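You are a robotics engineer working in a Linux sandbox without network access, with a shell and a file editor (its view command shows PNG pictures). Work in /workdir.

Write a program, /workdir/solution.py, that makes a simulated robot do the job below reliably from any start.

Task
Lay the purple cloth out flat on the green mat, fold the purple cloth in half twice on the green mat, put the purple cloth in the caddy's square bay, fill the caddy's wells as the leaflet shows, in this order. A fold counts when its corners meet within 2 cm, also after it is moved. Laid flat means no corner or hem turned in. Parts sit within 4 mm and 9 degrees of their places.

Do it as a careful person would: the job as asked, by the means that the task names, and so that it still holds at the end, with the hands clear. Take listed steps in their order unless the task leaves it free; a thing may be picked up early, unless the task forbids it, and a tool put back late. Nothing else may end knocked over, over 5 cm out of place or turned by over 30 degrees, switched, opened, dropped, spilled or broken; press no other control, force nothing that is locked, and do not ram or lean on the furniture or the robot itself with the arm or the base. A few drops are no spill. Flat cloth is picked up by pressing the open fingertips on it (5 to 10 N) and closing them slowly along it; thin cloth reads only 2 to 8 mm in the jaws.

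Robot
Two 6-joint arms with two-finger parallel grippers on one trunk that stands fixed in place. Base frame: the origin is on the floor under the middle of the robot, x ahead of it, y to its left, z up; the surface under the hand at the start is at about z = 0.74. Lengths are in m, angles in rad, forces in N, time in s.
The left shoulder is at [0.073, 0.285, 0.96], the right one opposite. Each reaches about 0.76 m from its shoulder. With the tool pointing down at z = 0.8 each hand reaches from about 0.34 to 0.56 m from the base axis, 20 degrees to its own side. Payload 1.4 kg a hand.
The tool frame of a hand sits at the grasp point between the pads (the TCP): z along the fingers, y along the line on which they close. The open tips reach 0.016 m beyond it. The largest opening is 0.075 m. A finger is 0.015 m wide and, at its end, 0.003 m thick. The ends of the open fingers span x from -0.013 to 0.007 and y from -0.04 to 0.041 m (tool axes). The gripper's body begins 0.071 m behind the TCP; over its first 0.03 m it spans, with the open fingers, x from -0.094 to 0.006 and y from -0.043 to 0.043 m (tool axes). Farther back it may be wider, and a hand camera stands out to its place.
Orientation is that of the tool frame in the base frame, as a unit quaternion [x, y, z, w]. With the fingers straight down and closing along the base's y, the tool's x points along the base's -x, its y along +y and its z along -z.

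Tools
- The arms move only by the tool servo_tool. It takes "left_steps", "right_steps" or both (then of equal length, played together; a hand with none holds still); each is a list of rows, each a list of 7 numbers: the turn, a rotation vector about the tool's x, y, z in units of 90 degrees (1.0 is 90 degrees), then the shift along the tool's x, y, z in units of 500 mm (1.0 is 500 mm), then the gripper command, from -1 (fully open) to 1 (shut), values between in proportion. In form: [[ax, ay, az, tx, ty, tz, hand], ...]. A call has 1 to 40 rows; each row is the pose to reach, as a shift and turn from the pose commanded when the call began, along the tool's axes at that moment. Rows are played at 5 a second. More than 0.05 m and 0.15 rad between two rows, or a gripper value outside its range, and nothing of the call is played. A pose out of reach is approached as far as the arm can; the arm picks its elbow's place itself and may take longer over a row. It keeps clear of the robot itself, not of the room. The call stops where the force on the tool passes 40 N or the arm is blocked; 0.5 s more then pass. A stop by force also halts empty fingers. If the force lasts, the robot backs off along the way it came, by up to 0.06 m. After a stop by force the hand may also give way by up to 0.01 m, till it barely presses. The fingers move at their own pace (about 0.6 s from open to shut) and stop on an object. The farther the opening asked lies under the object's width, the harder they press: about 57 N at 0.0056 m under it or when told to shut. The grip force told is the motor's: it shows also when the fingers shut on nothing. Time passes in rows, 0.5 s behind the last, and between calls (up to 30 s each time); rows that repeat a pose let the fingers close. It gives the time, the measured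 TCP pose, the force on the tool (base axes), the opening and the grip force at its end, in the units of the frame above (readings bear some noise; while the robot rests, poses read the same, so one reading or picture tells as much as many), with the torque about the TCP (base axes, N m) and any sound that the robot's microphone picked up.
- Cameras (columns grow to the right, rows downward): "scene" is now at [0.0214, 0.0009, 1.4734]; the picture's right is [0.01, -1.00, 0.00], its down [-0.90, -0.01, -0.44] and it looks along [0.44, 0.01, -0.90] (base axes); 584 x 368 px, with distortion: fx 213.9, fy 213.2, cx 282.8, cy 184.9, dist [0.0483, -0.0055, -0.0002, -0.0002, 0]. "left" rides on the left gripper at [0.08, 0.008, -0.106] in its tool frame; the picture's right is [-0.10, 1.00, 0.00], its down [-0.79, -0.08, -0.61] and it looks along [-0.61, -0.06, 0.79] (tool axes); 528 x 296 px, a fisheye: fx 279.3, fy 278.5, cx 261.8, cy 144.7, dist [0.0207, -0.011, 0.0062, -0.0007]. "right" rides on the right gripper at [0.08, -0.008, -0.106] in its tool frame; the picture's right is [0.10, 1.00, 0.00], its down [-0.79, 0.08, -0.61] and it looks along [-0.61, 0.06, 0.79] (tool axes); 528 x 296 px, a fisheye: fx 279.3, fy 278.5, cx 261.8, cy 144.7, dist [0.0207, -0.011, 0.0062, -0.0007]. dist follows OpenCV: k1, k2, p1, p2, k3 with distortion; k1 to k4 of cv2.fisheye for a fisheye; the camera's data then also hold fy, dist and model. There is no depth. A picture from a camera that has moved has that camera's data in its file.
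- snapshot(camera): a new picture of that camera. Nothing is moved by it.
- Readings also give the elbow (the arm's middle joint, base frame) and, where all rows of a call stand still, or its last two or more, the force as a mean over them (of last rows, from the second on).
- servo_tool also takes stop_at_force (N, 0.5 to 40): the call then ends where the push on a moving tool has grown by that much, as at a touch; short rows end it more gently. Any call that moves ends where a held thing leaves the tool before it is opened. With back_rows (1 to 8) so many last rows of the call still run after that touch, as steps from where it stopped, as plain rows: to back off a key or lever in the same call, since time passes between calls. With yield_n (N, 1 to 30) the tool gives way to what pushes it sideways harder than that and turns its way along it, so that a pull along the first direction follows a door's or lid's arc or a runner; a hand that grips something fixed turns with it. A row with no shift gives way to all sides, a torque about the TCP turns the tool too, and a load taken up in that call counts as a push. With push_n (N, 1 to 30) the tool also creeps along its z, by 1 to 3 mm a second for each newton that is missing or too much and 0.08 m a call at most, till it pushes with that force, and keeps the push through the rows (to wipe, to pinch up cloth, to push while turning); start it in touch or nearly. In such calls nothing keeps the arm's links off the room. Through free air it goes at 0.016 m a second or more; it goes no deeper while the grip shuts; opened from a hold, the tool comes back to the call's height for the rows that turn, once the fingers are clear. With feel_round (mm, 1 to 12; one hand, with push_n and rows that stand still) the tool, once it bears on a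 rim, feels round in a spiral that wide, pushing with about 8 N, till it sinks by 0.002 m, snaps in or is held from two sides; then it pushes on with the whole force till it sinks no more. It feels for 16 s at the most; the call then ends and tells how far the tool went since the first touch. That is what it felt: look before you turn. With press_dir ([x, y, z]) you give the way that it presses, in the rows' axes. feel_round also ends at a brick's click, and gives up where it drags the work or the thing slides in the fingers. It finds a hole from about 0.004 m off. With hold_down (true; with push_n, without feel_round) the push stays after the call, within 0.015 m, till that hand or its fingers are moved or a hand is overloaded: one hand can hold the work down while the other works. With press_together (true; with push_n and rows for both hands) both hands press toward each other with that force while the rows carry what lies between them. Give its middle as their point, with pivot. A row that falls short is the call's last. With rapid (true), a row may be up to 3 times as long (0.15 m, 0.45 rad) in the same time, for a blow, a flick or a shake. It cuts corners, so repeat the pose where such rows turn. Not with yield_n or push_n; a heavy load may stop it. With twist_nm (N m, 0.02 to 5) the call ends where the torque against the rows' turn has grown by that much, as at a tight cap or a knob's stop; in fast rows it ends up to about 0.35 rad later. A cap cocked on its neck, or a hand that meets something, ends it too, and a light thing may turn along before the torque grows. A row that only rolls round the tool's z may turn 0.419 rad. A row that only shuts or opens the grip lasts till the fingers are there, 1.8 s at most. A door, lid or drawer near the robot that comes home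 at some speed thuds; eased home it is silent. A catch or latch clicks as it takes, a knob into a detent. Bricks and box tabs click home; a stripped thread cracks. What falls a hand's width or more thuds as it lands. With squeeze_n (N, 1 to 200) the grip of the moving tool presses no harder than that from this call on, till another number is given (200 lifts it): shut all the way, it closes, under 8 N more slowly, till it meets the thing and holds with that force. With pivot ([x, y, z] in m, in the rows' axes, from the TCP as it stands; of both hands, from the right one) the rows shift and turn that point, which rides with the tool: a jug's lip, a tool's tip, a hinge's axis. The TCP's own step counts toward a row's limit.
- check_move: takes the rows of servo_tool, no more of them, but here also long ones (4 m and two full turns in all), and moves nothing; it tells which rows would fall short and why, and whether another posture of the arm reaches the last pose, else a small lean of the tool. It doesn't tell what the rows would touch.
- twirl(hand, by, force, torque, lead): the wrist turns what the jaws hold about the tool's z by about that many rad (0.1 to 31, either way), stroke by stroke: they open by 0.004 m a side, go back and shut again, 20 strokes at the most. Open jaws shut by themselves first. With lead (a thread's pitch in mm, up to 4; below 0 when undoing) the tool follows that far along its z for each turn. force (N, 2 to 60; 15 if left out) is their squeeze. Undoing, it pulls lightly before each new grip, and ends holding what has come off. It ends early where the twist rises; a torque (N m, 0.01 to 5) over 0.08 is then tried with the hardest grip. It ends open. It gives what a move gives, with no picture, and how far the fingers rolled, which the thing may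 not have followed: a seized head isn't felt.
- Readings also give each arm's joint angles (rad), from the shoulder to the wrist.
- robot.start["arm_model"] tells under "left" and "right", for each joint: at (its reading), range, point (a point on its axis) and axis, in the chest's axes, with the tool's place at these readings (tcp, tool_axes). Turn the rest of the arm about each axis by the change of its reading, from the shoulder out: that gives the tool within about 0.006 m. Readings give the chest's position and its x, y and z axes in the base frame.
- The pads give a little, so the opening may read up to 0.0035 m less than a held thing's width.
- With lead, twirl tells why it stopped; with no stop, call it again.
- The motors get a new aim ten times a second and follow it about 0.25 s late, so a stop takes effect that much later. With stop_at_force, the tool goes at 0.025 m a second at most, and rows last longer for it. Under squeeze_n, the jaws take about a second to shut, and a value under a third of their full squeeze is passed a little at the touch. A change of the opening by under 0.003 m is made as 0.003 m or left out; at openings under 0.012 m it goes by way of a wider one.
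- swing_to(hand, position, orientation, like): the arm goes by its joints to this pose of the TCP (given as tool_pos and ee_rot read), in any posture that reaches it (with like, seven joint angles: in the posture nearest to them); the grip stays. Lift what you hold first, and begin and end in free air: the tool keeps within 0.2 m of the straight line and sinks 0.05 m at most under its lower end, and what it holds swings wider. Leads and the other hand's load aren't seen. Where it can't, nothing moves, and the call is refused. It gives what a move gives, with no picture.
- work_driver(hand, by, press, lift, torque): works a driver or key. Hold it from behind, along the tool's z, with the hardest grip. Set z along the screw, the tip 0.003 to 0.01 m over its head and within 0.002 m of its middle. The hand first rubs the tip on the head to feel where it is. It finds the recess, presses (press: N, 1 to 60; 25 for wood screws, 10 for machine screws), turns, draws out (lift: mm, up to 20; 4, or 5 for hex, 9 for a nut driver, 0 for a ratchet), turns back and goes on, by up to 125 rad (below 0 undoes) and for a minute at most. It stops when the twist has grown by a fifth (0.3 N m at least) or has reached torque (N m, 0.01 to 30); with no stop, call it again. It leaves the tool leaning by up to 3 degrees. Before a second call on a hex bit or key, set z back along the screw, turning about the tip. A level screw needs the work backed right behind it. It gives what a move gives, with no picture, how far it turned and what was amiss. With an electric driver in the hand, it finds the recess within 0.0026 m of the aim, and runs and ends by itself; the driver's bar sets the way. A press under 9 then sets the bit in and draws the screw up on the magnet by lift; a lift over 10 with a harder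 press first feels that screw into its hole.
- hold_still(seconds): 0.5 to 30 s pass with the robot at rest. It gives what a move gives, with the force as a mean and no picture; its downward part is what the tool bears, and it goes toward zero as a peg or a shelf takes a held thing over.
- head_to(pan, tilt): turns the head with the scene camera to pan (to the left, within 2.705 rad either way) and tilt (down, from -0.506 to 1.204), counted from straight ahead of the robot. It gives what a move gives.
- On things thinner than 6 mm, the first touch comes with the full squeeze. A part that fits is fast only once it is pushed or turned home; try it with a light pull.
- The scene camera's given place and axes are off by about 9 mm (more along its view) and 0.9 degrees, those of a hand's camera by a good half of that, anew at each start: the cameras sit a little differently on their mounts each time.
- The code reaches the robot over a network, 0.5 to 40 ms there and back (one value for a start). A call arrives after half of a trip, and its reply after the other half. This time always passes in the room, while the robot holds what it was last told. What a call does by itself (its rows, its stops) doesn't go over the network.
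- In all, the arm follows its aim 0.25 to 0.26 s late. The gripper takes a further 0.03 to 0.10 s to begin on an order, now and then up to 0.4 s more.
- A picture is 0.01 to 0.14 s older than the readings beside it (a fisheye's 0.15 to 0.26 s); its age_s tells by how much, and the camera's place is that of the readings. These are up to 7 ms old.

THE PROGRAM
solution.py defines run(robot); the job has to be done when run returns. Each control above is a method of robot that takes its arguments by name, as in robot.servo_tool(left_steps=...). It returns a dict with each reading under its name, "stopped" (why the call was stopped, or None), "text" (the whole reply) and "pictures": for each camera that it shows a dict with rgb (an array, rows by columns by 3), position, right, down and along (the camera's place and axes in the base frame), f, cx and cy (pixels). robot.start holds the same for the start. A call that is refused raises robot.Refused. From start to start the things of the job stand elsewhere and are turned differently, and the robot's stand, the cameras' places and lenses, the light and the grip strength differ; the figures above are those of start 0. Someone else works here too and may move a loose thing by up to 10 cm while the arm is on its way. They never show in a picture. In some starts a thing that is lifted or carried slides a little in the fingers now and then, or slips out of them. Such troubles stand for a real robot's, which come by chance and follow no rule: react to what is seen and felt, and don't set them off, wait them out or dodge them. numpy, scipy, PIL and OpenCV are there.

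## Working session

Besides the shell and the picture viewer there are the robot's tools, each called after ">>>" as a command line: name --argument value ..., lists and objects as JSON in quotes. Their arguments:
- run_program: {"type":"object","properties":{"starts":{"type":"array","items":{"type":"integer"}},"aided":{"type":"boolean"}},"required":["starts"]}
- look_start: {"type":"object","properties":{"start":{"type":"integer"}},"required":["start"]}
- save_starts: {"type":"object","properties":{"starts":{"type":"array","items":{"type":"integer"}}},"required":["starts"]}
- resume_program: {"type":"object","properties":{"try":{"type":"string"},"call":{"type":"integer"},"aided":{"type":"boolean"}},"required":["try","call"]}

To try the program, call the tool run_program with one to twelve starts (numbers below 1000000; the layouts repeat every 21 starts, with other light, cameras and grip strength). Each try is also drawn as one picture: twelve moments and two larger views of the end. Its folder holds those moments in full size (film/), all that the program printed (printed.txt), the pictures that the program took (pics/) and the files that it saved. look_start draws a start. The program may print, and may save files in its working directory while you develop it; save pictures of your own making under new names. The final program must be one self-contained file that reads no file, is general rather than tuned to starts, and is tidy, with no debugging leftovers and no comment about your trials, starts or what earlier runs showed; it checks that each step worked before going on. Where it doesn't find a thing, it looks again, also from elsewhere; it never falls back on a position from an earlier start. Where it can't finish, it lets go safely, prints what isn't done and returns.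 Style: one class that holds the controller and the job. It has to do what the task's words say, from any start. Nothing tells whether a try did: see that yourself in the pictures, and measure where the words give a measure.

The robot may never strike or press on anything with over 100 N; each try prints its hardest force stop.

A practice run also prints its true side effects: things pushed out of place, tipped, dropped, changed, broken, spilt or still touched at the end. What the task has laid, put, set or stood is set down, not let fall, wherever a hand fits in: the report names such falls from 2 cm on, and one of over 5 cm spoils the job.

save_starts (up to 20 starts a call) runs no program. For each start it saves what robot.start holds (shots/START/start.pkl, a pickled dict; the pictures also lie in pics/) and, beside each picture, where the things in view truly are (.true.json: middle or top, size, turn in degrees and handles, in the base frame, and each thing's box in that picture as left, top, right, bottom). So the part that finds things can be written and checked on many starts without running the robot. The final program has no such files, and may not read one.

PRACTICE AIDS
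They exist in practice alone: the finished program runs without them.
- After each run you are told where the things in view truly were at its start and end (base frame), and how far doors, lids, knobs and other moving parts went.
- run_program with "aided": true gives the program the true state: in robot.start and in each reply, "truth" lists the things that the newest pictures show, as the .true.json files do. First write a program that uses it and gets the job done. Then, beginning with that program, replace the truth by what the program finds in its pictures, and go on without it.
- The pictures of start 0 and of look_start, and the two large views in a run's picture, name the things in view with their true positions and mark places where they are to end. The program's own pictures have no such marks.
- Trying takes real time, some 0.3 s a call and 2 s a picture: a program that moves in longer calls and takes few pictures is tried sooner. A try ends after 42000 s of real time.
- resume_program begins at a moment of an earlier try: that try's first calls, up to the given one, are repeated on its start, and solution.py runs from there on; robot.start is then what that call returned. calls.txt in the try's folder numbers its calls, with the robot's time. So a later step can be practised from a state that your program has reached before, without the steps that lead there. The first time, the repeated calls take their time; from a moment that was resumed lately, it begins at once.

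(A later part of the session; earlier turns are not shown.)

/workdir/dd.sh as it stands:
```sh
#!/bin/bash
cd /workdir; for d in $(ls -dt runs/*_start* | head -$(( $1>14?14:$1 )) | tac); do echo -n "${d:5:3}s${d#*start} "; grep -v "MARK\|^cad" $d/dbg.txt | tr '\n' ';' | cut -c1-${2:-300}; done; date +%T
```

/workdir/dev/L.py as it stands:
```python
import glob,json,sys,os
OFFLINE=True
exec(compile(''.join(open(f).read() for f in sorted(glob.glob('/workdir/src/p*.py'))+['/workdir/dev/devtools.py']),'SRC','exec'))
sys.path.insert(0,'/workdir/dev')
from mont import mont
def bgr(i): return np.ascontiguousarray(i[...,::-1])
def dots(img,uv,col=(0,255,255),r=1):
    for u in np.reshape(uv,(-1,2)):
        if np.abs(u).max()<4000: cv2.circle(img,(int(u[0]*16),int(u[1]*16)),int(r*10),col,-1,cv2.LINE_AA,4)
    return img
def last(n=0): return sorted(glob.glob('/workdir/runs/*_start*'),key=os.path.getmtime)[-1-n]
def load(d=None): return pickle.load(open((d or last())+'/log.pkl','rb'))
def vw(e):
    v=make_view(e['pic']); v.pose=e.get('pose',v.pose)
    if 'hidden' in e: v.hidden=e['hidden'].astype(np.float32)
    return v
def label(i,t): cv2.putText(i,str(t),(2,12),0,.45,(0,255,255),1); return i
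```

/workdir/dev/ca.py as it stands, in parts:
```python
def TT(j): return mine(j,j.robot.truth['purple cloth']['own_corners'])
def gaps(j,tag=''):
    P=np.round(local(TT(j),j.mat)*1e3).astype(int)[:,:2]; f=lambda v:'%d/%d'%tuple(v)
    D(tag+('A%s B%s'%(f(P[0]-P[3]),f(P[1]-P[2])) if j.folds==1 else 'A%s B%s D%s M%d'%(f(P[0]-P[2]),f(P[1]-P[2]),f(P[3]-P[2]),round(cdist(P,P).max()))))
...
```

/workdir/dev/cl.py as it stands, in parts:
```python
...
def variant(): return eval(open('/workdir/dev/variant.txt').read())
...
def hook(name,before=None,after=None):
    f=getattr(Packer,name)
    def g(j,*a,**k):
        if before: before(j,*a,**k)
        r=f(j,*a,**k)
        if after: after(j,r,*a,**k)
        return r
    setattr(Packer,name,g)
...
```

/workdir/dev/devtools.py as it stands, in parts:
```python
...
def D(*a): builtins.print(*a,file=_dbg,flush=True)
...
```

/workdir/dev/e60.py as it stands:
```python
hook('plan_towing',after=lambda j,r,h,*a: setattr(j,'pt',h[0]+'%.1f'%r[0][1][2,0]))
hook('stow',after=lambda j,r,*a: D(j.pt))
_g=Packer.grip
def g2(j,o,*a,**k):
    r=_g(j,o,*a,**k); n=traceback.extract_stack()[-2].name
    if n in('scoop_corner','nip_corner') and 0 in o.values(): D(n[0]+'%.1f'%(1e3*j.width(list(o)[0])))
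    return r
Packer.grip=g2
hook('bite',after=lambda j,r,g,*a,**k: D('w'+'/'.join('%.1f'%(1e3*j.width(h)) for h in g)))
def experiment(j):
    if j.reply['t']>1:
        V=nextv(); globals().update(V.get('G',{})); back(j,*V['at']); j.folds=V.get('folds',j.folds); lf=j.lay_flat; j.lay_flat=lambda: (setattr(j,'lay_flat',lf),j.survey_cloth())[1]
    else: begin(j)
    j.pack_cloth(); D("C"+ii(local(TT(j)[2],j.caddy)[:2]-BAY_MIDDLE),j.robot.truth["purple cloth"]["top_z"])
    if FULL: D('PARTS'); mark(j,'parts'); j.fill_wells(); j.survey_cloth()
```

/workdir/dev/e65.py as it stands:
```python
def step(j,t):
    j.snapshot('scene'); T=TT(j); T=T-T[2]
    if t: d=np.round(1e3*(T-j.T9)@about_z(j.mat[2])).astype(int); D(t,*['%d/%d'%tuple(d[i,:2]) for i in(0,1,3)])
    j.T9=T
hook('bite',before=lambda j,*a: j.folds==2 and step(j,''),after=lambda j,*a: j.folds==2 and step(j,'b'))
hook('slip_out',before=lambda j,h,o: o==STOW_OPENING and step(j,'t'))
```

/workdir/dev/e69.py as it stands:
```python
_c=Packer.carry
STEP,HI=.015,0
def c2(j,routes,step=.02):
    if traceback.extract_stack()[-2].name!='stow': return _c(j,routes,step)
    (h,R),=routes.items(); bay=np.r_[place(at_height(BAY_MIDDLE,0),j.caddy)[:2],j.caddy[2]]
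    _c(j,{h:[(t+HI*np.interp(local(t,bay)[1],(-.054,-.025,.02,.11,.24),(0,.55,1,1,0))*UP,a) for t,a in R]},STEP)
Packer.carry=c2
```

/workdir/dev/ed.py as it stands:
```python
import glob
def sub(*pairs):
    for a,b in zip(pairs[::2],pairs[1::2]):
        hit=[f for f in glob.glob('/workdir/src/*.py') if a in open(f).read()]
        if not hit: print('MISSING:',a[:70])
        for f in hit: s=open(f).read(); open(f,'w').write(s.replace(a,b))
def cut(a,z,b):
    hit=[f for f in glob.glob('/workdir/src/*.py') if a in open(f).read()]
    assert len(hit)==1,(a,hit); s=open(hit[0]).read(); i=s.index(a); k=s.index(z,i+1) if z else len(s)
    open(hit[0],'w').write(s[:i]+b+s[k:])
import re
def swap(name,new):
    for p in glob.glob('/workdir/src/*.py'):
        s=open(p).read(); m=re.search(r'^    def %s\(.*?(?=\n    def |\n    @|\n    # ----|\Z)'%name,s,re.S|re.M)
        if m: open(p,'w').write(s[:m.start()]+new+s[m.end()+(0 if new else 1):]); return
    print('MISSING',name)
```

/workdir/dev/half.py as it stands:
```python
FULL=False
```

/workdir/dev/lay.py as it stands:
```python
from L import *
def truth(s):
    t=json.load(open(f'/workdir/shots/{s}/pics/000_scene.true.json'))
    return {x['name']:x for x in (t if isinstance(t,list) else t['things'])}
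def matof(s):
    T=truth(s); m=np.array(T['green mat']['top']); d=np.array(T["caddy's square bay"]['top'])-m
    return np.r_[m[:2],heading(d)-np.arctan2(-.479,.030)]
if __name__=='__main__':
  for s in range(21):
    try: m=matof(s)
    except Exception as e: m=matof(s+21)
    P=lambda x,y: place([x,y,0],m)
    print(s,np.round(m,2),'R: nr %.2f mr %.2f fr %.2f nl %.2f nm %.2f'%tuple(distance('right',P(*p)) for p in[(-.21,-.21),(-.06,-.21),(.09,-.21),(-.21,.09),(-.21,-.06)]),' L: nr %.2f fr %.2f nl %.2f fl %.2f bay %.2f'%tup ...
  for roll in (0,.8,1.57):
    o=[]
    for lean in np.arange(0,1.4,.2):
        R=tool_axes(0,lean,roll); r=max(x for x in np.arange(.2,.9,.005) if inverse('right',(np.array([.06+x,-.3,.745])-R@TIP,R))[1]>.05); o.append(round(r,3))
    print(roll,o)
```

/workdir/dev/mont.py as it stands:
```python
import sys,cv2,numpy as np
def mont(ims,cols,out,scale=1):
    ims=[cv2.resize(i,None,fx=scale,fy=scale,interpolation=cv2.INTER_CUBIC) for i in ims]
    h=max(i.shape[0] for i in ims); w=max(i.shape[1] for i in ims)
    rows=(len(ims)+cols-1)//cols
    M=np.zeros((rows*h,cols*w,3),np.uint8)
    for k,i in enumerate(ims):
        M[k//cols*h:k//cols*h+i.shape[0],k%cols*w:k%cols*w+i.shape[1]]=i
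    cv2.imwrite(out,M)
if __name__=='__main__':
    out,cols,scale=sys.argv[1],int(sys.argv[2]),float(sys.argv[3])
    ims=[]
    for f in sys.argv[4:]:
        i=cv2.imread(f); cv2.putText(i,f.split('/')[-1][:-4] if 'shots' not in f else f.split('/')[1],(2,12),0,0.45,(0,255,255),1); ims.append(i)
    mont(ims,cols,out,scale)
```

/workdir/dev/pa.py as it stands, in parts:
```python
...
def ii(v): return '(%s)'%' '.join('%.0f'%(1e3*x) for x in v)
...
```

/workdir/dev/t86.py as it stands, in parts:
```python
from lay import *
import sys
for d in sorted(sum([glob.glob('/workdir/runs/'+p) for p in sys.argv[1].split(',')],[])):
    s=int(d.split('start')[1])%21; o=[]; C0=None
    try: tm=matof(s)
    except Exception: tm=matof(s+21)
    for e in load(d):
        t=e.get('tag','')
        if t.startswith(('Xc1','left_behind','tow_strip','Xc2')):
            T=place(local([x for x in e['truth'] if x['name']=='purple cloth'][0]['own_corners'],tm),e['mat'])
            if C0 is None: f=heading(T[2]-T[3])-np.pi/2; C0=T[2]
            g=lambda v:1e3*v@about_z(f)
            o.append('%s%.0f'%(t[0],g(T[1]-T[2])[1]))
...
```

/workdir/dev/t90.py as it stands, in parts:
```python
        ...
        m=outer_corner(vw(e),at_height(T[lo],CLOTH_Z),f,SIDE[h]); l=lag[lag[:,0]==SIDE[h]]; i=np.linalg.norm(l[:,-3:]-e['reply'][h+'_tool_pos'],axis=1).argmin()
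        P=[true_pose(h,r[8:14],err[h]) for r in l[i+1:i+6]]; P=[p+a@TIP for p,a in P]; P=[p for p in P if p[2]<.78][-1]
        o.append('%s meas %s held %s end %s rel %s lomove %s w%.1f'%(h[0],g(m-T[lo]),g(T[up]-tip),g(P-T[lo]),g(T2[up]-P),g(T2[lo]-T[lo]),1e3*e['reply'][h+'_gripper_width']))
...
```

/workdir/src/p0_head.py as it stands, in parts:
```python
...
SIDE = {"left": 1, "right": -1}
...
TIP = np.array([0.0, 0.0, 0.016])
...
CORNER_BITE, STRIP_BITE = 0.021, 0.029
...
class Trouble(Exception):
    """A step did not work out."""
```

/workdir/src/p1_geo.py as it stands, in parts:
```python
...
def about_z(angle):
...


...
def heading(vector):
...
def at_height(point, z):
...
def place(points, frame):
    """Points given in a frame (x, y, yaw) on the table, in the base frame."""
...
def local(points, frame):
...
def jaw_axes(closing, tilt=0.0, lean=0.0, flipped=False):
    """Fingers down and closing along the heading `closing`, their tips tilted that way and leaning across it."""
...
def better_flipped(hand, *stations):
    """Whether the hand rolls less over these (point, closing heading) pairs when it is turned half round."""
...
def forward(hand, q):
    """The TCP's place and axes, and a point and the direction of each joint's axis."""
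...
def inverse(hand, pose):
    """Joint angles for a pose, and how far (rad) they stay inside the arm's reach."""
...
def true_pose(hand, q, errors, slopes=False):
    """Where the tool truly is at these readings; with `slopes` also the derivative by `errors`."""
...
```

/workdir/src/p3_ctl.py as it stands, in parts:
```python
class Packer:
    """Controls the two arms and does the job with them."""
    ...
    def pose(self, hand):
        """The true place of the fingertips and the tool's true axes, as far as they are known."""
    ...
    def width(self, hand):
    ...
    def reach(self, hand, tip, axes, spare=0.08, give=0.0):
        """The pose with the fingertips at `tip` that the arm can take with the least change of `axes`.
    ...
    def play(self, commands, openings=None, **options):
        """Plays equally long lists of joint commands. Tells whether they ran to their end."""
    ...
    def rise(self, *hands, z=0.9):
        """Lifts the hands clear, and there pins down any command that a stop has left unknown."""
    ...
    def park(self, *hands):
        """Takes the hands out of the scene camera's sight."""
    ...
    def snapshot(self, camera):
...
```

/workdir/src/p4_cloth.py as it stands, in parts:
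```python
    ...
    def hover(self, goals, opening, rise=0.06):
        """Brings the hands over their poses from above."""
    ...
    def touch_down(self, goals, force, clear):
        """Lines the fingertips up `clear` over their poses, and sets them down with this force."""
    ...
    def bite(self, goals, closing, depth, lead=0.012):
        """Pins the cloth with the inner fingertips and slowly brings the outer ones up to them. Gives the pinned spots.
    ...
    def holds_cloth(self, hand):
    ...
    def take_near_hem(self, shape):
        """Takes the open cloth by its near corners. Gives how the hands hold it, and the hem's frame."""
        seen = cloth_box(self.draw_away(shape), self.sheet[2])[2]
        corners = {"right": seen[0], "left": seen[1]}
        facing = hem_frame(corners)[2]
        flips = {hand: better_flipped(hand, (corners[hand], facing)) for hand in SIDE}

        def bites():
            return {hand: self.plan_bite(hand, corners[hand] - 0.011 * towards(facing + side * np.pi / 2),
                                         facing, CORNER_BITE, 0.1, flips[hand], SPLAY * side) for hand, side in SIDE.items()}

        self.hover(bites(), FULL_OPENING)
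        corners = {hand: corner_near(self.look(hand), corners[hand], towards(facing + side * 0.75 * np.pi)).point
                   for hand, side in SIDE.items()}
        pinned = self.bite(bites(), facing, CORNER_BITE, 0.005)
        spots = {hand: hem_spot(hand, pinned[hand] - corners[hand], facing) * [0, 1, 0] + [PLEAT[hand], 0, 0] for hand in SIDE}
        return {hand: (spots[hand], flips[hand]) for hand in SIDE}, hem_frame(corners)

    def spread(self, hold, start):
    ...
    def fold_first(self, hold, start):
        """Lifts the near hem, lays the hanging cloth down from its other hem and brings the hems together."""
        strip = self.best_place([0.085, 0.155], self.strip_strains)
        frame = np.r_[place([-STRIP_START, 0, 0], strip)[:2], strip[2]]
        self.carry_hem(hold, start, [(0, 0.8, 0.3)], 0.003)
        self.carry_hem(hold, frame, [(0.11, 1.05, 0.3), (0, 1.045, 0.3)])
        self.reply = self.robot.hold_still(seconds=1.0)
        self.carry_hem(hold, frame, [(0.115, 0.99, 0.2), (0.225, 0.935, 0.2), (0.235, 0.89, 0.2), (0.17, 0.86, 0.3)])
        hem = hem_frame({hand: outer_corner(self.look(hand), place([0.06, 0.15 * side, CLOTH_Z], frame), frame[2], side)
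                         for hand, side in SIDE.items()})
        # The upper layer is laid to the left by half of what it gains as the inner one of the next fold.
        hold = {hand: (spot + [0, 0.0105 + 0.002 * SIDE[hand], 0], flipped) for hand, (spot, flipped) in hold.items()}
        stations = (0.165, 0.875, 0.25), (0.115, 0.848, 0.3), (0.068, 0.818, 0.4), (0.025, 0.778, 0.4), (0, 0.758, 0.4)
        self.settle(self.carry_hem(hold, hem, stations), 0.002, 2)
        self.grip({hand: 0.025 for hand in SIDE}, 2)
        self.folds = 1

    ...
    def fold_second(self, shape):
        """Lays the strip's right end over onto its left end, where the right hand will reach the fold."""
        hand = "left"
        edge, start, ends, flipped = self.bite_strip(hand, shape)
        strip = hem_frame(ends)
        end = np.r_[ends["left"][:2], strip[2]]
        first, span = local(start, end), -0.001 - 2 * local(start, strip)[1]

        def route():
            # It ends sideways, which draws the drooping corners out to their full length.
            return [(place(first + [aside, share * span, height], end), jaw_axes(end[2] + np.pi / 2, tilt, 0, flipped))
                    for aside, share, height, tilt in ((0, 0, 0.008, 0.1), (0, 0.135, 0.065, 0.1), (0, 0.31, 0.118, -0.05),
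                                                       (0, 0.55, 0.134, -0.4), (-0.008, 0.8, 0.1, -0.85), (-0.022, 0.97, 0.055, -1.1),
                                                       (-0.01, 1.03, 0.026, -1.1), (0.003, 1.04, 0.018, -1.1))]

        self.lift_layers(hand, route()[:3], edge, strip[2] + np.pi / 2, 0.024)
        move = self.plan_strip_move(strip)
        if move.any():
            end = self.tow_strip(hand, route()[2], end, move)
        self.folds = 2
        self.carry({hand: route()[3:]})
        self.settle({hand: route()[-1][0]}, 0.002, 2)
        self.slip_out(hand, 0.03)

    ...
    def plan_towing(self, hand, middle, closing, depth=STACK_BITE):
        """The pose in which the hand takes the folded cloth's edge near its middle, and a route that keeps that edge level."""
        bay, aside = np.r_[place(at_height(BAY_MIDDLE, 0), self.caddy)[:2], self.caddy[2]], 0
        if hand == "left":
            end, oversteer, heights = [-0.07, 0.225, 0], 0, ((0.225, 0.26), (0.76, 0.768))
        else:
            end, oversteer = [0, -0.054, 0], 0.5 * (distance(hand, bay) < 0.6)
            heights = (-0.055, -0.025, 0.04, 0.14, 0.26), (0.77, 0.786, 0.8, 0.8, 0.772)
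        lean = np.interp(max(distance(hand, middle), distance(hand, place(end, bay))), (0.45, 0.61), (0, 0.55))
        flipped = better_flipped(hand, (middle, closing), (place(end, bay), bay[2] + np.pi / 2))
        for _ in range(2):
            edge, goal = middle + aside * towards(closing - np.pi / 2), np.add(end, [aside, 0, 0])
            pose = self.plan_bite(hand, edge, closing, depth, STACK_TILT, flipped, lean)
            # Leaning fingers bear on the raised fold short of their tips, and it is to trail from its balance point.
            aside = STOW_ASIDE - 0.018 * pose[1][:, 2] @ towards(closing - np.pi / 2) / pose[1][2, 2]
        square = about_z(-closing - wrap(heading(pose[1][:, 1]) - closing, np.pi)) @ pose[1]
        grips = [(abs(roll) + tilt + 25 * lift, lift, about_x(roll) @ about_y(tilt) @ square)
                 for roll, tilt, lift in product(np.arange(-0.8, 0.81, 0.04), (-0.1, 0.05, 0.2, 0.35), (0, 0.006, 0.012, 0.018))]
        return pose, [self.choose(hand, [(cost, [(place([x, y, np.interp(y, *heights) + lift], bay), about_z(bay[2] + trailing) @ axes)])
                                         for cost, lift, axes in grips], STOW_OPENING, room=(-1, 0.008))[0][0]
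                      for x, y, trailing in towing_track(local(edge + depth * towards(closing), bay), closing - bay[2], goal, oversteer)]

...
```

```bash
cd /workdir/dev && sed -i 's/l\[i+1:i+6\]/l[i+1:i+9]/' t90.py && python3 t90.py '182_*' 2>&1 | tail -11;  sed -n 126,136p ../runs/182_start189/calls.txt | cut -c1-200; sed -n '/    def rise/,/    def [b-q]*(/p;/    def park/,/    def [a-z_]*(/p;/    def settle/,/    def [a-z_]*(/p' ../src/p3_ctl.py | head -70; python3 - <<'P'
from lay import *
d='/workdir/runs/182_start189'; L=load(d); e2=[x for x in L if x.get('tag')=='Xc1'][0]; lag=np.load(d+'/lag.npy'); err=pickle.load(open(d+'/state_%d.pkl'%e2['n'],'rb'))['errors']
for h,e in zip(SIDE,[e for e in L if e.get('tag','').startswith('fold_first')]):
    l=lag[lag[:,0]==SIDE[h]]; i=np.linalg.norm(l[:,-3:]-e['reply'][h+'_tool_pos'],axis=1).argmin()
    for r in l[i:i+6]: p,a=true_pose(h,r[8:14],err[h]); print(h,int(r[1]),np.round(1e3*local(p+a@TIP,e['mat'])),r[14:17])
P
```

```text
189 l meas -2/0 held -3/4 end 15/7 rel -22/-32 lomove 0/0 w2.2 | r meas -3/2 held -3/-11 end 20/18 rel -15/-18 lomove 0/0 w2.5
191 l meas -2/1 held -3/9 end -39/-345 rel 40/354 lomove 0/0 w2.4 | r meas -3/2 held -1/-15 end 55/20 rel -47/-9 lomove 0/0 w2.4
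193 l meas -2/-1 held -1/7 end 12/4 rel -7/4 lomove 0/0 w2.8 | r meas -4/-1 held -2/-1 end 18/16 rel -13/-7 lomove 0/-1 w2.2
194 l meas -2/-1 held -2/6 end 13/3 rel -6/8 lomove 0/0 w2.6 | r meas -5/1 held -3/-9 end 13/18 rel -11/-4 lomove 0/-1 w2.3
198 l meas -3/-1 held -3/8 end 11/-1 rel -14/4 lomove 0/0 w2.4 | r meas -5/1 held -4/-16 end 12/16 rel -19/-7 lomove -2/0 w2.7
199 l meas -2/1 held -1/11 end 15/5 rel -12/9 lomove -1/1 w2.6 | r meas -3/1 held -2/-10 end 20/16 rel -22/2 lomove 0/0 w2.6
200 l meas -2/0 held -2/10 end 14/6 rel -10/7 lomove 1/0 w2.1 | r meas -8/-12 held -3/-10 end 12/6 rel -3/-12 lomove 0/-1 w2.6
202 l meas -1/0 held -3/9 end 12/3 rel -12/4 lomove -1/-1 w2.2 | r meas -3/1 held -3/-6 end 19/17 rel -17/-7 lomove 0/0 w2.9
204 l meas -1/0 held -2/10 end 11/3 rel -11/-5 lomove 0/0 w3.0 | r meas -3/1 held -5/-7 end 18/13 rel -5/-8 lomove -3/1 w2.3
205 l meas -2/-1 held -1/9 end 13/3 rel -11/5 lomove 0/0 w2.3 | r meas -3/1 held -1/-11 end 18/17 rel -10/-6 lomove 1/0 w2.7
206 l meas -1/0 held -1/9 end 11/-5 rel -8/13 lomove 0/0 w2.3 | r meas -2/1 held -1/0 end 16/19 rel -20/-3 lomove 0/-1 w2.3
126 225.2 s hold_still
127 225.2 s snapshot
128 229.3 s servo_tool
129 230.0 s servo_tool
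130 230.7 s servo_tool
131 231.9 s servo_tool
132 233.4 s servo_tool
133 239.2 s servo_tool
134 239.2 s snapshot
135 241.7 s servo_tool
136 242.8 s servo_tool
    def settle(self, goals, tolerance=0.0015, tries=3):
        """Works off what the joints' friction leaves between the fingertips and their goal points."""
        for _ in range(tries):
            commands = {}
            for hand, goal in goals.items():
                miss, (point, axes), q = goal - self.pose(hand)[0], self.read_pose(hand), self.joints(hand)
                if np.linalg.norm(miss) > tolerance:
                    change = inverse(hand, (point + miss, axes))[0] - q
                    slack = np.maximum(JOINT_LAG - np.sign(change) * (self.command[hand] - q), 0)
                    commands[hand] = [self.command[hand] + change + 0.8 * slack * np.clip(change / 0.002, -1, 1)]
            if not commands or not self.play(commands):
                return

    def press(self, hands, force=7.0):
    def rise(self, *hands, z=0.9):
        """Lifts the hands clear, and there pins down any command that a stop has left unknown."""
        poses = {hand: self.pose(hand) for hand in hands}
        routes = {hand: [(at_height(tip, z), axes)] for hand, (tip, axes) in poses.items() if tip[2] < z - 0.01}
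        if routes:
            self.follow(routes, 0.03, adapt=True)
        for hand in sorted(self.adrift & set(hands)):
            q = self.joints(hand)
            with suppress(self.robot.Refused):
                self.reply = self.robot.swing_to(
                    hand=hand, position=list(self.reply[hand + "_tool_pos"]),
                    orientation=list(self.reply[hand + "_ee_rot"]), like=list(self.reply[hand + "_joint angles"]))
                self.command[hand] = q
                self.adrift.remove(hand)

    def park(self, *hands):
    def park(self, *hands):
        """Takes the hands out of the scene camera's sight."""
        """Takes the hands out of the scene camera's sight."""
        hands = hands or tuple(SIDE)
        hands = hands or tuple(SIDE)
        self.rise(*hands)
        self.rise(*hands)
        self.swing({hand: (arm_base(hand) + [0.02, 0.23 * SIDE[hand], 0.015], tool_axes(1.48 * SIDE[hand], 0.1))
        self.swing({hand: (arm_base(hand) + [0.02, 0.23 * SIDE[hand], 0.015], tool_axes(1.48 * SIDE[hand], 0.1))
                    for hand in hands}, {hand: FULL_OPENING for hand in hands})
                    for hand in hands}, {hand: FULL_OPENING for hand in hands})


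    # ---- Looking -----------------------------------------------------------------------
    # ---- Looking -----------------------------------------------------------------------
    def snapshot(self, camera):
    def snapshot(self, camera):
        view = make_view(self.robot.snapshot(camera=camera)["pictures"][camera])
        if camera in SIDE:
            read_axes = view.pose[1] @ camera_on_tool(camera, np.zeros(6))[1].T
            view.joints, view.opening = inverse(camera, (self.read_pose(camera)[0], read_axes))[0], self.width(camera)
        return view

    def landmarks(self, eye, things):
        edges = mat_edges(self.mat) if "mat" in things else []
        if "caddy" in things and np.linalg.norm(eye[:2] - self.caddy[:2]) < 0.42:
            edges += caddy_edges(self.caddy, eye, self.seated)
        return edges

    def turn_head(self, pan):
        if pan != self.pan:
            self.robot.head_to(pan=float(pan), tilt=1.0)
            self.reply, self.pan = self.robot.hold_still(seconds=0.5), pan

    def scene(self, aside=0.0):
        """A picture from the head, registered on the mat."""
        self.turn_head(self.gaze + aside)
        view = self.snapshot("scene")
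        given = view.pose

left 21 [ 37. 149. 861.] [ 2.4 -0.2  0.3]
left 16 [-74. 151. 756.] [ 0.2 -0.3  1. ]
left 1 [-69. 150. 760.] [ 2.4 -3.4 -1.9]
left 1 [-70. 149. 760.] [ 2.  -1.9  0.2]
left 2 [-71. 154. 759.] [ 0.9 -1.  -0.2]
left 5 [-70. 157. 903.] [-0.5 -1.2 -2.2]
right 21 [  48. -122.  855.] [5.  7.1 0.6]
right 16 [ -38. -121.  763.] [ 1.2  4.  -0.9]
right 1 [ -40. -124.  759.] [ 1.8  5.9 -1.3]
right 1 [ -37. -126.  759.] [ 2.   5.9 -2.2]
right 2 [ -35. -134.  758.] [ 0.4  1.5 -0.7]
right 5 [ -35. -135.  900.] [ 0.3 -0.5 -0.8]
```

```bash
cd /workdir/dev && cat > t91.py <<'P'
from lay import *
import sys,re
R={'left':[],'right':[]}
for d in sorted(sum([glob.glob('/workdir/runs/'+p) for p in sys.argv[1].split(',')],[])):
    L=load(d); K=[i for i,e in enumerate(L) if e.get('tag','').startswith('fold_first')]; s=int(d.split('start')[1])%21
    if not K or d.endswith('191'): continue
    k=K[0]
    try: tm=matof(s)
    except Exception: tm=matof(s+21)
    cc=lambda e: place(local([x for x in e['truth'] if x['name']=='purple cloth'][0]['own_corners'],tm),e['mat'])
    e2=[x for x in L if x.get('tag')=='Xc1'][0]; T2=cc(e2); lag=np.load(d+'/lag.npy'); err=pickle.load(open(d+'/state_%d.pkl'%e2['n'],'rb'))['errors']; T3=cc([x for x in L if x.get('tag')=='Xc2'][0])
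    for e,h,lo,up,e0 in((L[k],'left',2,1,L[k-2]),(L[k+1],'right',3,0,L[k-1])):
        T=cc(e); f=heading(T[2]-T[3])-np.pi/2; g=lambda v:1e3*v@about_z(f); tip=e['tool'][0]+e['tool'][1]@TIP; T0=cc(e0)
        l=lag[lag[:,0]==SIDE[h]]; i=np.linalg.norm(l[:,-3:]-e['reply'][h+'_tool_pos'],axis=1).argmin()
        P=[true_pose(h,r[8:14],err[h]) for r in l[i+1:i+6]]; P=[(p+a@TIP,a) for p,a in P]; P,A=[p for p in P if p[0][2]<.78][-1]
        R[h].append([int(d[-3:]),g(T2[up]-P)[0],1e3*(T[up]-tip)@e['tool'][1][:,2],g(T[up]-tip)[1],1e3*T2[up][2]-741,1e3*P[2]-741,*(g(A[:,2])[:2]/10),g(A[:,0])[1]/10,1e3*np.linalg.norm(T0[up]-T0[lo]),g(P-T[lo])[0],g(tip-T[lo])[0],g(T3[up]-T3[lo])[0]])
print('start rel depth heldy zcorner ztip tiltx tilty flip side0 end look u')
for h in R:
    X=np.array(R[h]); X=X[np.argsort(X[:,1])]; print(h,np.round(X.mean(0)),np.round(X.std(0),1),np.round(np.corrcoef(X.T)[1],1),np.round(np.corrcoef(X.T)[-1],1),sep='\n')
    if h=='right':
        for x in X: print(*np.round(x).astype(int))
P
python3 t91.py '18[12]_*'
```

```text
start rel depth heldy zcorner ztip tiltx tilty flip side0 end look u
left
[184. -10. -10.   9.  14.  16.  35. -15. -27. 297.  12. 124.   4.]
[14.9  3.5  1.4  2.   1.2  1.3  6.3  2.  95.1  3.9  1.5  5.   4.8]
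[-0.3  1.   0.3  0.4  0.1 -0.2 -0.2  0.4 -0.2 -0.2 -0.4  0.   0.7]
[-0.4  0.7  0.2  0.3  0.1 -0.1 -0.4  0.4 -0.1 -0.3  0.1 -0.1  1. ]
right
[184. -15.  -5.  -8.  14.  16.  40.  18. -98. 298.  17. 115.  -5.]
[14.9  5.5  2.7  4.4  3.7  2.1  2.8  7.9  1.8  2.8  2.7 14.3 10.7]
[ 0.2  1.  -0.2 -0.1 -0.  -0.   0.2  0.  -0.  -0.4 -0.4  0.1  0.1]
[ 0.3  0.1 -0.3  0.4  0.1 -0.2  0.3  0.4  0.3  0.3  0.6  0.7  1. ]
169 -23 -4 -6 11 19 37 12 -99 300 22 125 -1
163 -22 -2 -11 8 17 38 13 -99 300 16 101 -24
199 -22 -5 -10 17 14 41 19 -98 298 20 94 -6
170 -20 -8 -7 13 15 40 14 -99 299 16 97 -9
206 -20 -2 0 14 14 47 30 -95 302 16 102 -11
198 -19 -8 -16 12 10 38 7 -100 296 12 110 -9
176 -19 -4 -5 13 16 41 30 -95 300 20 128 2
202 -17 -7 -6 11 18 38 13 -99 298 19 134 0
174 -16 -2 -4 14 16 37 13 -99 300 20 133 4
171 -16 -8 -9 13 15 43 23 -97 300 17 126 3
189 -15 -12 -11 19 17 41 17 -99 294 20 104 2
175 -15 -3 -4 27 18 43 14 -99 296 20 133 -2
180 -15 -2 -7 12 15 36 13 -99 303 16 129 0
172 -13 -6 -1 15 17 42 32 -95 298 14 112 -10
193 -13 -3 -1 12 14 43 36 -93 297 18 129 5
194 -11 -5 -9 10 19 40 9 -100 295 13 99 -15
173 -11 -5 -12 14 16 39 11 -99 292 14 96 -22
166 -10 -9 -17 12 17 38 12 -99 293 14 98 -23
205 -10 -3 -11 13 16 39 15 -99 301 18 130 -6
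162 -6 -7 -5 14 15 45 24 -97 298 18 106 0
204 -5 -10 -7 10 13 44 22 -97 296 18 129 23
200 -3 -4 -10 13 17 38 11 -99 298 12 108 -13
```

```bash
cd /workdir && for d in runs/17[5-9]_* runs/180_*; do if grep -q "^s " $d/dbg.txt; then echo $d; grep -v MARK $d/dbg.txt | tr '\n' ';' | cut -c1-900; echo; fi; done; cat dev/L.py | head -20
```

```text
runs/177_start152
0;@2 A-3/9 B2/6;tow133(-9 -112)-4deg;up A(-66 13 12) D(-53 1 15) T(57 -208 118);s A(-63 26 9) D(-52 14 12) T(60 -133 135);s A(-57 35 -8) D(-48 23 2) T(58 -76 99);s A(-51 35 -26) D(-49 21 -7) T(59 -37 54);s A(-54 23 -2) D(-52 15 3) T(61 -20 21);o A(-55 26 -9) D(-56 15 -4) T(58 -24 25);out A(-58 -10 -27) D(-57 -20 -21) T(59 12 43);@59 A1/7 B0/5 D1/-4 M11;

runs/179_start152
0;@2 A-10/-1 B-1/-2 D-3/-22 M22;F1 z767 (-3 20 3);s 1/1 0/0 -1/1;F0 z763 (10 21 9);s 0/0 0/0 1/5;F1 z763 (3 17 0);s 2/7 0/0 2/7;F1 z760 (1 13 -0);s 0/4 0/1 1/3;@55 A-6/11 B0/-1 D-1/-6 M18;

import glob,json,sys,os
OFFLINE=True
exec(compile(''.join(open(f).read() for f in sorted(glob.glob('/workdir/src/p*.py'))+['/workdir/dev/devtools.py']),'SRC','exec'))
sys.path.insert(0,'/workdir/dev')
from mont import mont
def bgr(i): return np.ascontiguousarray(i[...,::-1])
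def dots(img,uv,col=(0,255,255),r=1):
    for u in np.reshape(uv,(-1,2)):
        if np.abs(u).max()<4000: cv2.circle(img,(int(u[0]*16),int(u[1]*16)),int(r*10),col,-1,cv2.LINE_AA,4)
    return img
def last(n=0): return sorted(glob.glob('/workdir/runs/*_start*'),key=os.path.getmtime)[-1-n]
def load(d=None): return pickle.load(open((d or last())+'/log.pkl','rb'))
def vw(e):
    v=make_view(e['pic']); v.pose=e.get('pose',v.pose)
    if 'hidden' in e: v.hidden=e['hidden'].astype(np.float32)
    return v
def label(i,t): cv2.putText(i,str(t),(2,12),0,.45,(0,255,255),1); return i
```

```bash
cd /workdir && grep -n -i -A22 "def .*tug" dev/p4_with_tugs.py.txt | cut -c1-200 | head -40
cat > dev/e71.py <<'P'
def stroke(j,h,f,at,d,V):
    j.snapshot('scene'); T0=TT(j); p=at_height(T0[3]+about_z(f)@[*at,0],V.get('z',.752)+(h=='right')*.004); pose=j.reach(h,p,jaw_axes(f+np.pi/2,0,0,better_flipped(h,(p,f+np.pi/2))),.15)
    j.hover({h:pose},0,.03); j.touch_down({h:pose},V.get('F',4.),.018); F=j.reply[h+'_force'][2]; q=j.pose(h)[0]; v=about_z(f)@[*d,0]
    pt,ax,_=forward(h,j.command[h])
    for k in range(6):
        rest=(q+v-j.pose(h)[0])*[1,1,0]
        if np.linalg.norm(rest)<.003: break
        j.play({h:[inverse(h,(pt+rest*s,ax))[0] for s in(.33,.66,1)]}); pt=pt+rest
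    q2=j.pose(h)[0]; F2=j.reply[h+'_force']; j.rise(h,z=.82); j.snapshot('scene')
    D(ii(np.array(at)),'F%.0f/%.0f z%.0f'%(F,F2[2],1e3*q[2]),ii((q2-q)@about_z(f)),*['%s%d/%d'%(n,*np.round(1e3*x[:2])) for n,x in zip('ABCD',(TT(j)-T0)@about_z(f))])
def strokes(j,h,f):
    for V in STROKES:
        for d in V['d']: stroke(j,h,f,V.get('at',(.03,-.03)),d,V)
    gaps(j); j.park(h)
STROKES=[dict(d=[(.012,0),(0,.012),(-.012,0),(0,-.012)]),dict(at=(.012,-.012),d=[(0,.012),(.012,0),(0,-.012),(-.012,0)])]
hook('stow',after=lambda j,r,s: strokes(j,'right',j.caddy[2]))
P
python3 - <<'P'
S=[('182_start194',149),('182_start205',150),('182_start206',149)]
V=[dict(at=s,folds=2,G=g,n=str(g)) for g in (dict(HI=.045),) for s in S]
open('dev/variant.txt','w').write(repr(V))
P
echo 0 > dev/count.txt && ./mk.sh dev/cl.py dev/pa.py dev/ca.py dev/half.py dev/e60.py dev/e65.py dev/e69.py dev/e71.py
```

```text
322:    def tug(self, hand, edge, closing, shift):
323-        """Pinches up the layer on top just inside its edge, and shifts it."""
324-        goal = {hand: self.plan_bite(hand, edge + (0.007 + OUTSIDE) * towards(closing), closing, 0.017, 0.0,
325-                                     better_flipped(hand, (edge, closing)), edge[2] - 0.006)}
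326-        self.hover(goal, 0.017 + OUTSIDE)
327-        self.bite(goal, closing, 0)
328-        tip, axes = self.pose(hand)
329-        beyond, lift = tip + shift + 0.004 * unit(shift), (0.024 + 2 * max(shift @ towards(closing), 0)) * UP
330-        self.follow({hand: [(tip + lift, axes), (beyond + lift, axes), (tip + shift + 0.01 * UP, axes)]}, 0.012, adapt=True)
331-        self.settle({hand: tip + shift + 0.01 * UP}, 0.002, 2)
332-        self.grip({hand: 0.028}, 3)
333-
334-    def match_corner(self, hand, goal, facing, side):
335-        """Tugs the top layer's near corner on this side till it lies over `goal`. Gives its place."""
336-        ahead, inward = towards(facing), towards(facing - side * np.pi / 2)
337-        for tolerance in (0.008, 0.009, 0.01, 0.012, np.inf):
338-            corner = self.top_corner(hand, goal, facing, side)
339-            shift = at_height(goal - corner, 0)
340-            if np.linalg.norm(shift) < tolerance:
341-                return corner
342-            along, closing = (0.016 * inward, ahead) if self.folds == 1 else (0.018 * ahead, inward)
343-            self.tug(hand, at_height(corner + along, goal[2]), heading(closing), shift)
344-
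NO ATTR pt 2184
```

>>> resume_program --try "182_start194" --call 149 --aided true

```text
start 194: the program ran to its end; ended at 399 s after 162 calls; force stops 0; side effects: none; picture: runs/197_start194/film.png
truly, at the start (base frame, m): purple cloth middle [0.496, 0.03, 0.749], its own corners [[0.598, -0.005, 0.762], [0.313, 0.033, 0.766], [0.369, 0.037, 0.748], [0.652, 0.101, 0.743]], 43% lying open; green mat top [0.483, 0.324, 0.741], turned -77.0 degrees; caddy's square bay top [0.617, -0.136, 0.745], turned -77.0 degrees; wax tin middle [0.435, -0.325, 0.76], turned 78.0 degrees; chrome paste tin middle [0.519, -0.397, 0.76], turned 119.0 degrees; alloy polish bottle middle [0.332, -0.085, 0.782], turned -128.0 degrees; touch-up paint bottle middle [0.457, -0.171, 0.77], turned 120.0 degrees; visor spray bottle middle [0.402, -0.161, 0.785], turned -155.0 degrees; saddle soap bottle middle [0.453, -0.089, 0.78], turned -150.0 degrees; spoke brush middle [0.43, -0.229, 0.777], turned -91.0 degrees
truly, at the end (base frame, m):
```

>>> resume_program --try "182_start205" --call 150 --aided true

```text
start 205: the program ran to its end; ended at 404 s after 168 calls; force stops 0; side effects: none; picture: runs/198_start205/film.png
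truly, at the start (base frame, m): purple cloth middle [0.491, -0.181, 0.749], its own corners [[0.589, -0.226, 0.762], [0.309, -0.16, 0.766], [0.366, -0.162, 0.748], [0.654, -0.126, 0.743]], 43% lying open; green mat top [0.507, 0.113, 0.741], turned -83.0 degrees; caddy's square bay top [0.595, -0.358, 0.745], turned -83.0 degrees; wax tin middle [0.443, -0.524, 0.76], turned 32.0 degrees; chrome paste tin middle [0.367, -0.46, 0.76], turned -83.0 degrees; alloy polish bottle middle [0.317, -0.226, 0.782], turned -176.0 degrees; touch-up paint bottle middle [0.448, -0.423, 0.77], turned -144.0 degrees; visor spray bottle middle [0.449, -0.604, 0.785], turned -143.0 degrees; saddle soap bottle middle [0.365, -0.396, 0.78], turned 143.0 degrees; spoke brush middle [0.441, -0.335, 0.777], turned 30.0 degrees
truly, at the end (base frame, m):
```

```bash
cd /workdir && ./dd.sh 2 1200 | sed 's/;(/\n(/g'
```

```text
197s194 {'HI': 0.045};@2 A0/10 B6/13 D14/15 M21;w7.0;b -6/-8 -1/0 -7/-9;t -5/-8 2/0 -12/-11;r-0.4
(30 -30) F4/6 z757 (11 3 4) A6/-5 B0/0 C0/0 D4/-5
(30 -30) F6/5 z757 (2 11 1) A0/4 B3/4 C2/4 D0/13
(30 -30) F6/2 z757 (-12 -0 -0) A0/-3 B-1/0 C0/0 D-5/-6
(30 -30) F5/4 z757 (-0 -9 -1) A0/-3 B1/0 C0/0 D1/-1
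(12 -12) F5/2 z755 (2 13 3) A0/8 B1/2 C0/1 D1/11
(12 -12) F4/6 z755 (11 2 3) A0/0 B0/-1 C0/0 D0/0
(12 -12) F5/3 z754 (0 -10 1) A0/1 B0/-2 C0/0 D-1/-6
(12 -12) F6/5 z754 (-6 1 -0) A-2/1 B-1/0 C-1/0 D-1/0;A-7/-7 B8/12 D-7/-3 M24;@157 A-7/-7 B8/12 D-7/-3 M24;C(-83 73) 0.778;
198s205 {'HI': 0.045};@2 A11/10 B3/6 D17/2 M17;w7.6;b -1/-1 0/0 -5/-5;t -3/-11 2/-5 -2/-22;r-0.3
(30 -30) F4/6 z761 (-2 -2 -2) A0/-2 B0/0 C1/0 D0/0
(30 -30) F5/4 z760 (4 11 -3) A2/8 B1/4 C0/1 D-2/13
(30 -30) F5/4 z761 (-9 0 -3) A-5/0 B-5/0 C0/0 D-8/5
(30 -30) F4/5 z761 (-0 -11 1) A-3/-3 B-1/-3 C0/0 D-1/-8
(12 -12) F7/5 z759 (1 12 -1) A1/3 B1/4 C0/0 D-2/10
(12 -12) F5/7 z759 (-6 3 3) A0/0 B0/0 C1/0 D-1/-1
(12 -12) F8/5 z759 (-1 -11 3) A-1/-2 B0/-2 C-1/0 D-2/-4
(12 -12) F6/4 z759 (-17 3 -7) A0/2 B0/0 C4/0 D-18/1;A-6/3 B-4/2 D-30/-7 M31;@163 A-6/3 B-4/2 D-30/-7 M31;C(-59 85) 0.781;
05:12:17
```

```bash
cd /workdir/dev && python3 t86.py '182_*'; sed -n '/    def reach/,/    def [a-z_]*(/p;/    def choose/,/    def [a-z_]*(/p;/    def look/,/    def [a-z_]*(/p' ../src/p3_ctl.py; sed -n '/^def better_flipped/,/^def /p' ../src/p1_geo.py
```

```text
189 X-25 l-25 (C0 w5.6 zA35 zD-6 xA-51 xD-46) t-25 t-23 X-22 X-17
191 X9 l9 (C0 w4.6 zA23 zD0 xA-50 xD-50) t9 t9 X14 X10
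193 X7 l6 (C0 w4.5 zA19 zD-21 xA-50 xD-42) t6 t4 X7 X4
194 X11 l11 (C0 w4.2 zA17 zD27 xA-61 xD-45) t11 t11 X12 X13
198 X3 l3 (C0 w5.7 zA22 zD20 xA-65 xD-50) t3 t3 X3 X1
199 X13 l12 (C0 w4.2 zA12 zD18 xA-61 xD-52) t12 t11 X11 X11
200 X13 l13 (C0 w6.2 zA22 zD38 xA-63 xD-39) t13 t13 X14 X12
202 X8 l6 (C0 w3.6 zA19 zD-5 xA-58 xD-49) X7 X-2
204 X-2 l-11 (C0 w3.8 zA30 zD13 xA-28 xD-55) t-11 t-12 X-11 X-24
205 X8 l8 (C0 w3.8 zA21 zD26 xA-53 xD-37) t8 t6 X6 X-2
206 X7 l7 (C0 w4.2 zA17 zD23 xA-63 xD-45) t7 t7 X8 X9
208
    def reach(self, hand, tip, axes, spare=0.08, give=0.0):
        """The pose with the fingertips at `tip` that the arm can take with the least change of `axes`.

        Where no axes will do, the tips may fall short by up to `give`.
        """
        q = self.solve(hand, (tip, axes))[0]
        read, true = forward(hand, q), true_pose(hand, q, self.errors[hand])
        across, stretch = towards(bearing(hand, tip) - np.pi / 2), unit(np.cross(axes[:, 2], tip - arm_base(hand)))
        for lean, hinge in product(np.arange(0, 1.5, 0.02), (stretch, -across, across, towards(np.pi / 2))):
            trial = turn(lean * hinge) @ axes
            for _ in range(2):
                q, margin = inverse(hand, (tip - trial @ TIP + read[0] - true[0], read[1] @ true[1].T @ trial))
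                trial = trial @ about_z(SIDE[hand] * (q[5] - np.clip(q[5], -MOST_ROLL, MOST_ROLL)))
            if margin > spare - 0.05 and self.solve(hand, (tip, trial))[1] > spare:
                return tip, trial
        if give > 0:
            return self.reach(hand, tip + 0.006 * unit(arm_base(hand) + [0.3, 0, 0] - tip), axes, spare, give - 0.006)
        raise Trouble(f"the {hand} hand cannot reach {np.round(tip, 2).tolist()}")

    def choose(self, hand, options, opening, moved=(), room=(-1, 0.004)):
    def choose(self, hand, options, opening, moved=(), room=(-1, 0.004)):
        """The cheapest of these options (cost, poses, ...) whose poses the arm reaches with room for fingers and hand."""
        for option in sorted(options, key=lambda option: option[0]):
            if all(inverse(hand, (pose[0] - pose[1] @ TIP, pose[1]))[1] > -0.2 and self.solve(hand, pose)[1] > 0.1
                   and np.greater(self.clearance(pose, opening, moved), room).all() for pose in option[1]):
                return option[1:]
        raise Trouble(f"the {hand} hand has no pose with enough room")

    def play(self, commands, openings=None, **options):
    def look(self, hand, things=("mat", "caddy")):
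        """A picture from a resting hand, registered on the edges of these things."""
        self.reply = self.robot.hold_still(seconds=0.5)
        view = self.snapshot(hand)
        self.register(hand, view, things)
        return view

    def register(self, hand, view, things, coarse=False):
def better_flipped(hand, *stations):
    """Whether the hand rolls less over these (point, closing heading) pairs when it is turned half round."""
    rolls = np.unwrap([(closing - np.pi / 2, -bearing(hand, point)) for point, closing in stations], axis=0).sum(1)
    return abs(wrap((rolls.min() + rolls.max()) / 2)) > np.pi / 2


def forward(hand, q):
```

```bash
cd /workdir/dev && python3 - <<'P'
from ed import *
sub('0.0105 + 0.002 * SIDE[hand]','0.012',
'-0.001 - 2 * local(start, strip)[1]','0.001 - 2 * local(start, strip)[1]',
'heights = (-0.055, -0.025, 0.04, 0.14, 0.26), (0.77, 0.786, 0.8, 0.8, 0.772)','heights = (-0.055, -0.025, 0.02, 0.11, 0.25), (0.77, 0.82, 0.858, 0.86, 0.772)')
cut('''(0, 0.55, 0.134, -0.4), (-0.008, 0.8''','\n\n        self.lift_layers','''(0.008, 0.55, 0.134, -0.4), (0.022, 0.8, 0.1, -0.85), (0.022, 0.95, 0.06, -1.1),
                                                       (-0.016, 1, 0.04, -1.1), (-0.012, 1.03, 0.025, -1.1), (0, 1.04, 0.018, -1.1))]''')
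sub('''        pinned = self.bite(bites(), facing, CORNER_BITE, 0.005)
''','''        pinned = self.bite(bites(), facing, CORNER_BITE, 0.005)
        if not all(self.holds_cloth(hand) and self.width(hand) < 0.01 for hand in SIDE):
            raise Trouble("a corner of the cloth was missed or bunched up")
''')
P
cat > e72.py <<'P'
_ch=Packer.carry_hem
def ch2(j,hold,frame,st,*a):
    if traceback.extract_stack()[-2].name!='fold_first' or len(st)!=4: return _ch(j,hold,frame,st,*a)
    o=[]
    for s in [None]+list(st[:3]):
        if s: r=_ch(j,hold,frame,[s] if s is not st[2] else st[2:],*a)
        j.snapshot('scene'); T=np.round(1e3*(local(TT(j),frame)-[0,0,.741])).astype(int); o.append('%d:%d'%(T[2,0],T[3,0])+('' if s else '(y%d:%d z%d:%d)'%(*T[2:,1],*T[2:,2])))
    D('hang',*o); return r
Packer.carry_hem=ch2
P
cd .. && ./mk.sh dev/cl.py dev/pa.py dev/ca.py dev/half.py dev/e60.py dev/e65.py dev/e72.py; python3 -c "print([210+k for k in (5,16,19,2,4,15,17,9,10,0,13,11)])"
```

```text
NO ATTR pt 2186
[215, 226, 229, 212, 214, 225, 227, 219, 220, 210, 223, 221]
```

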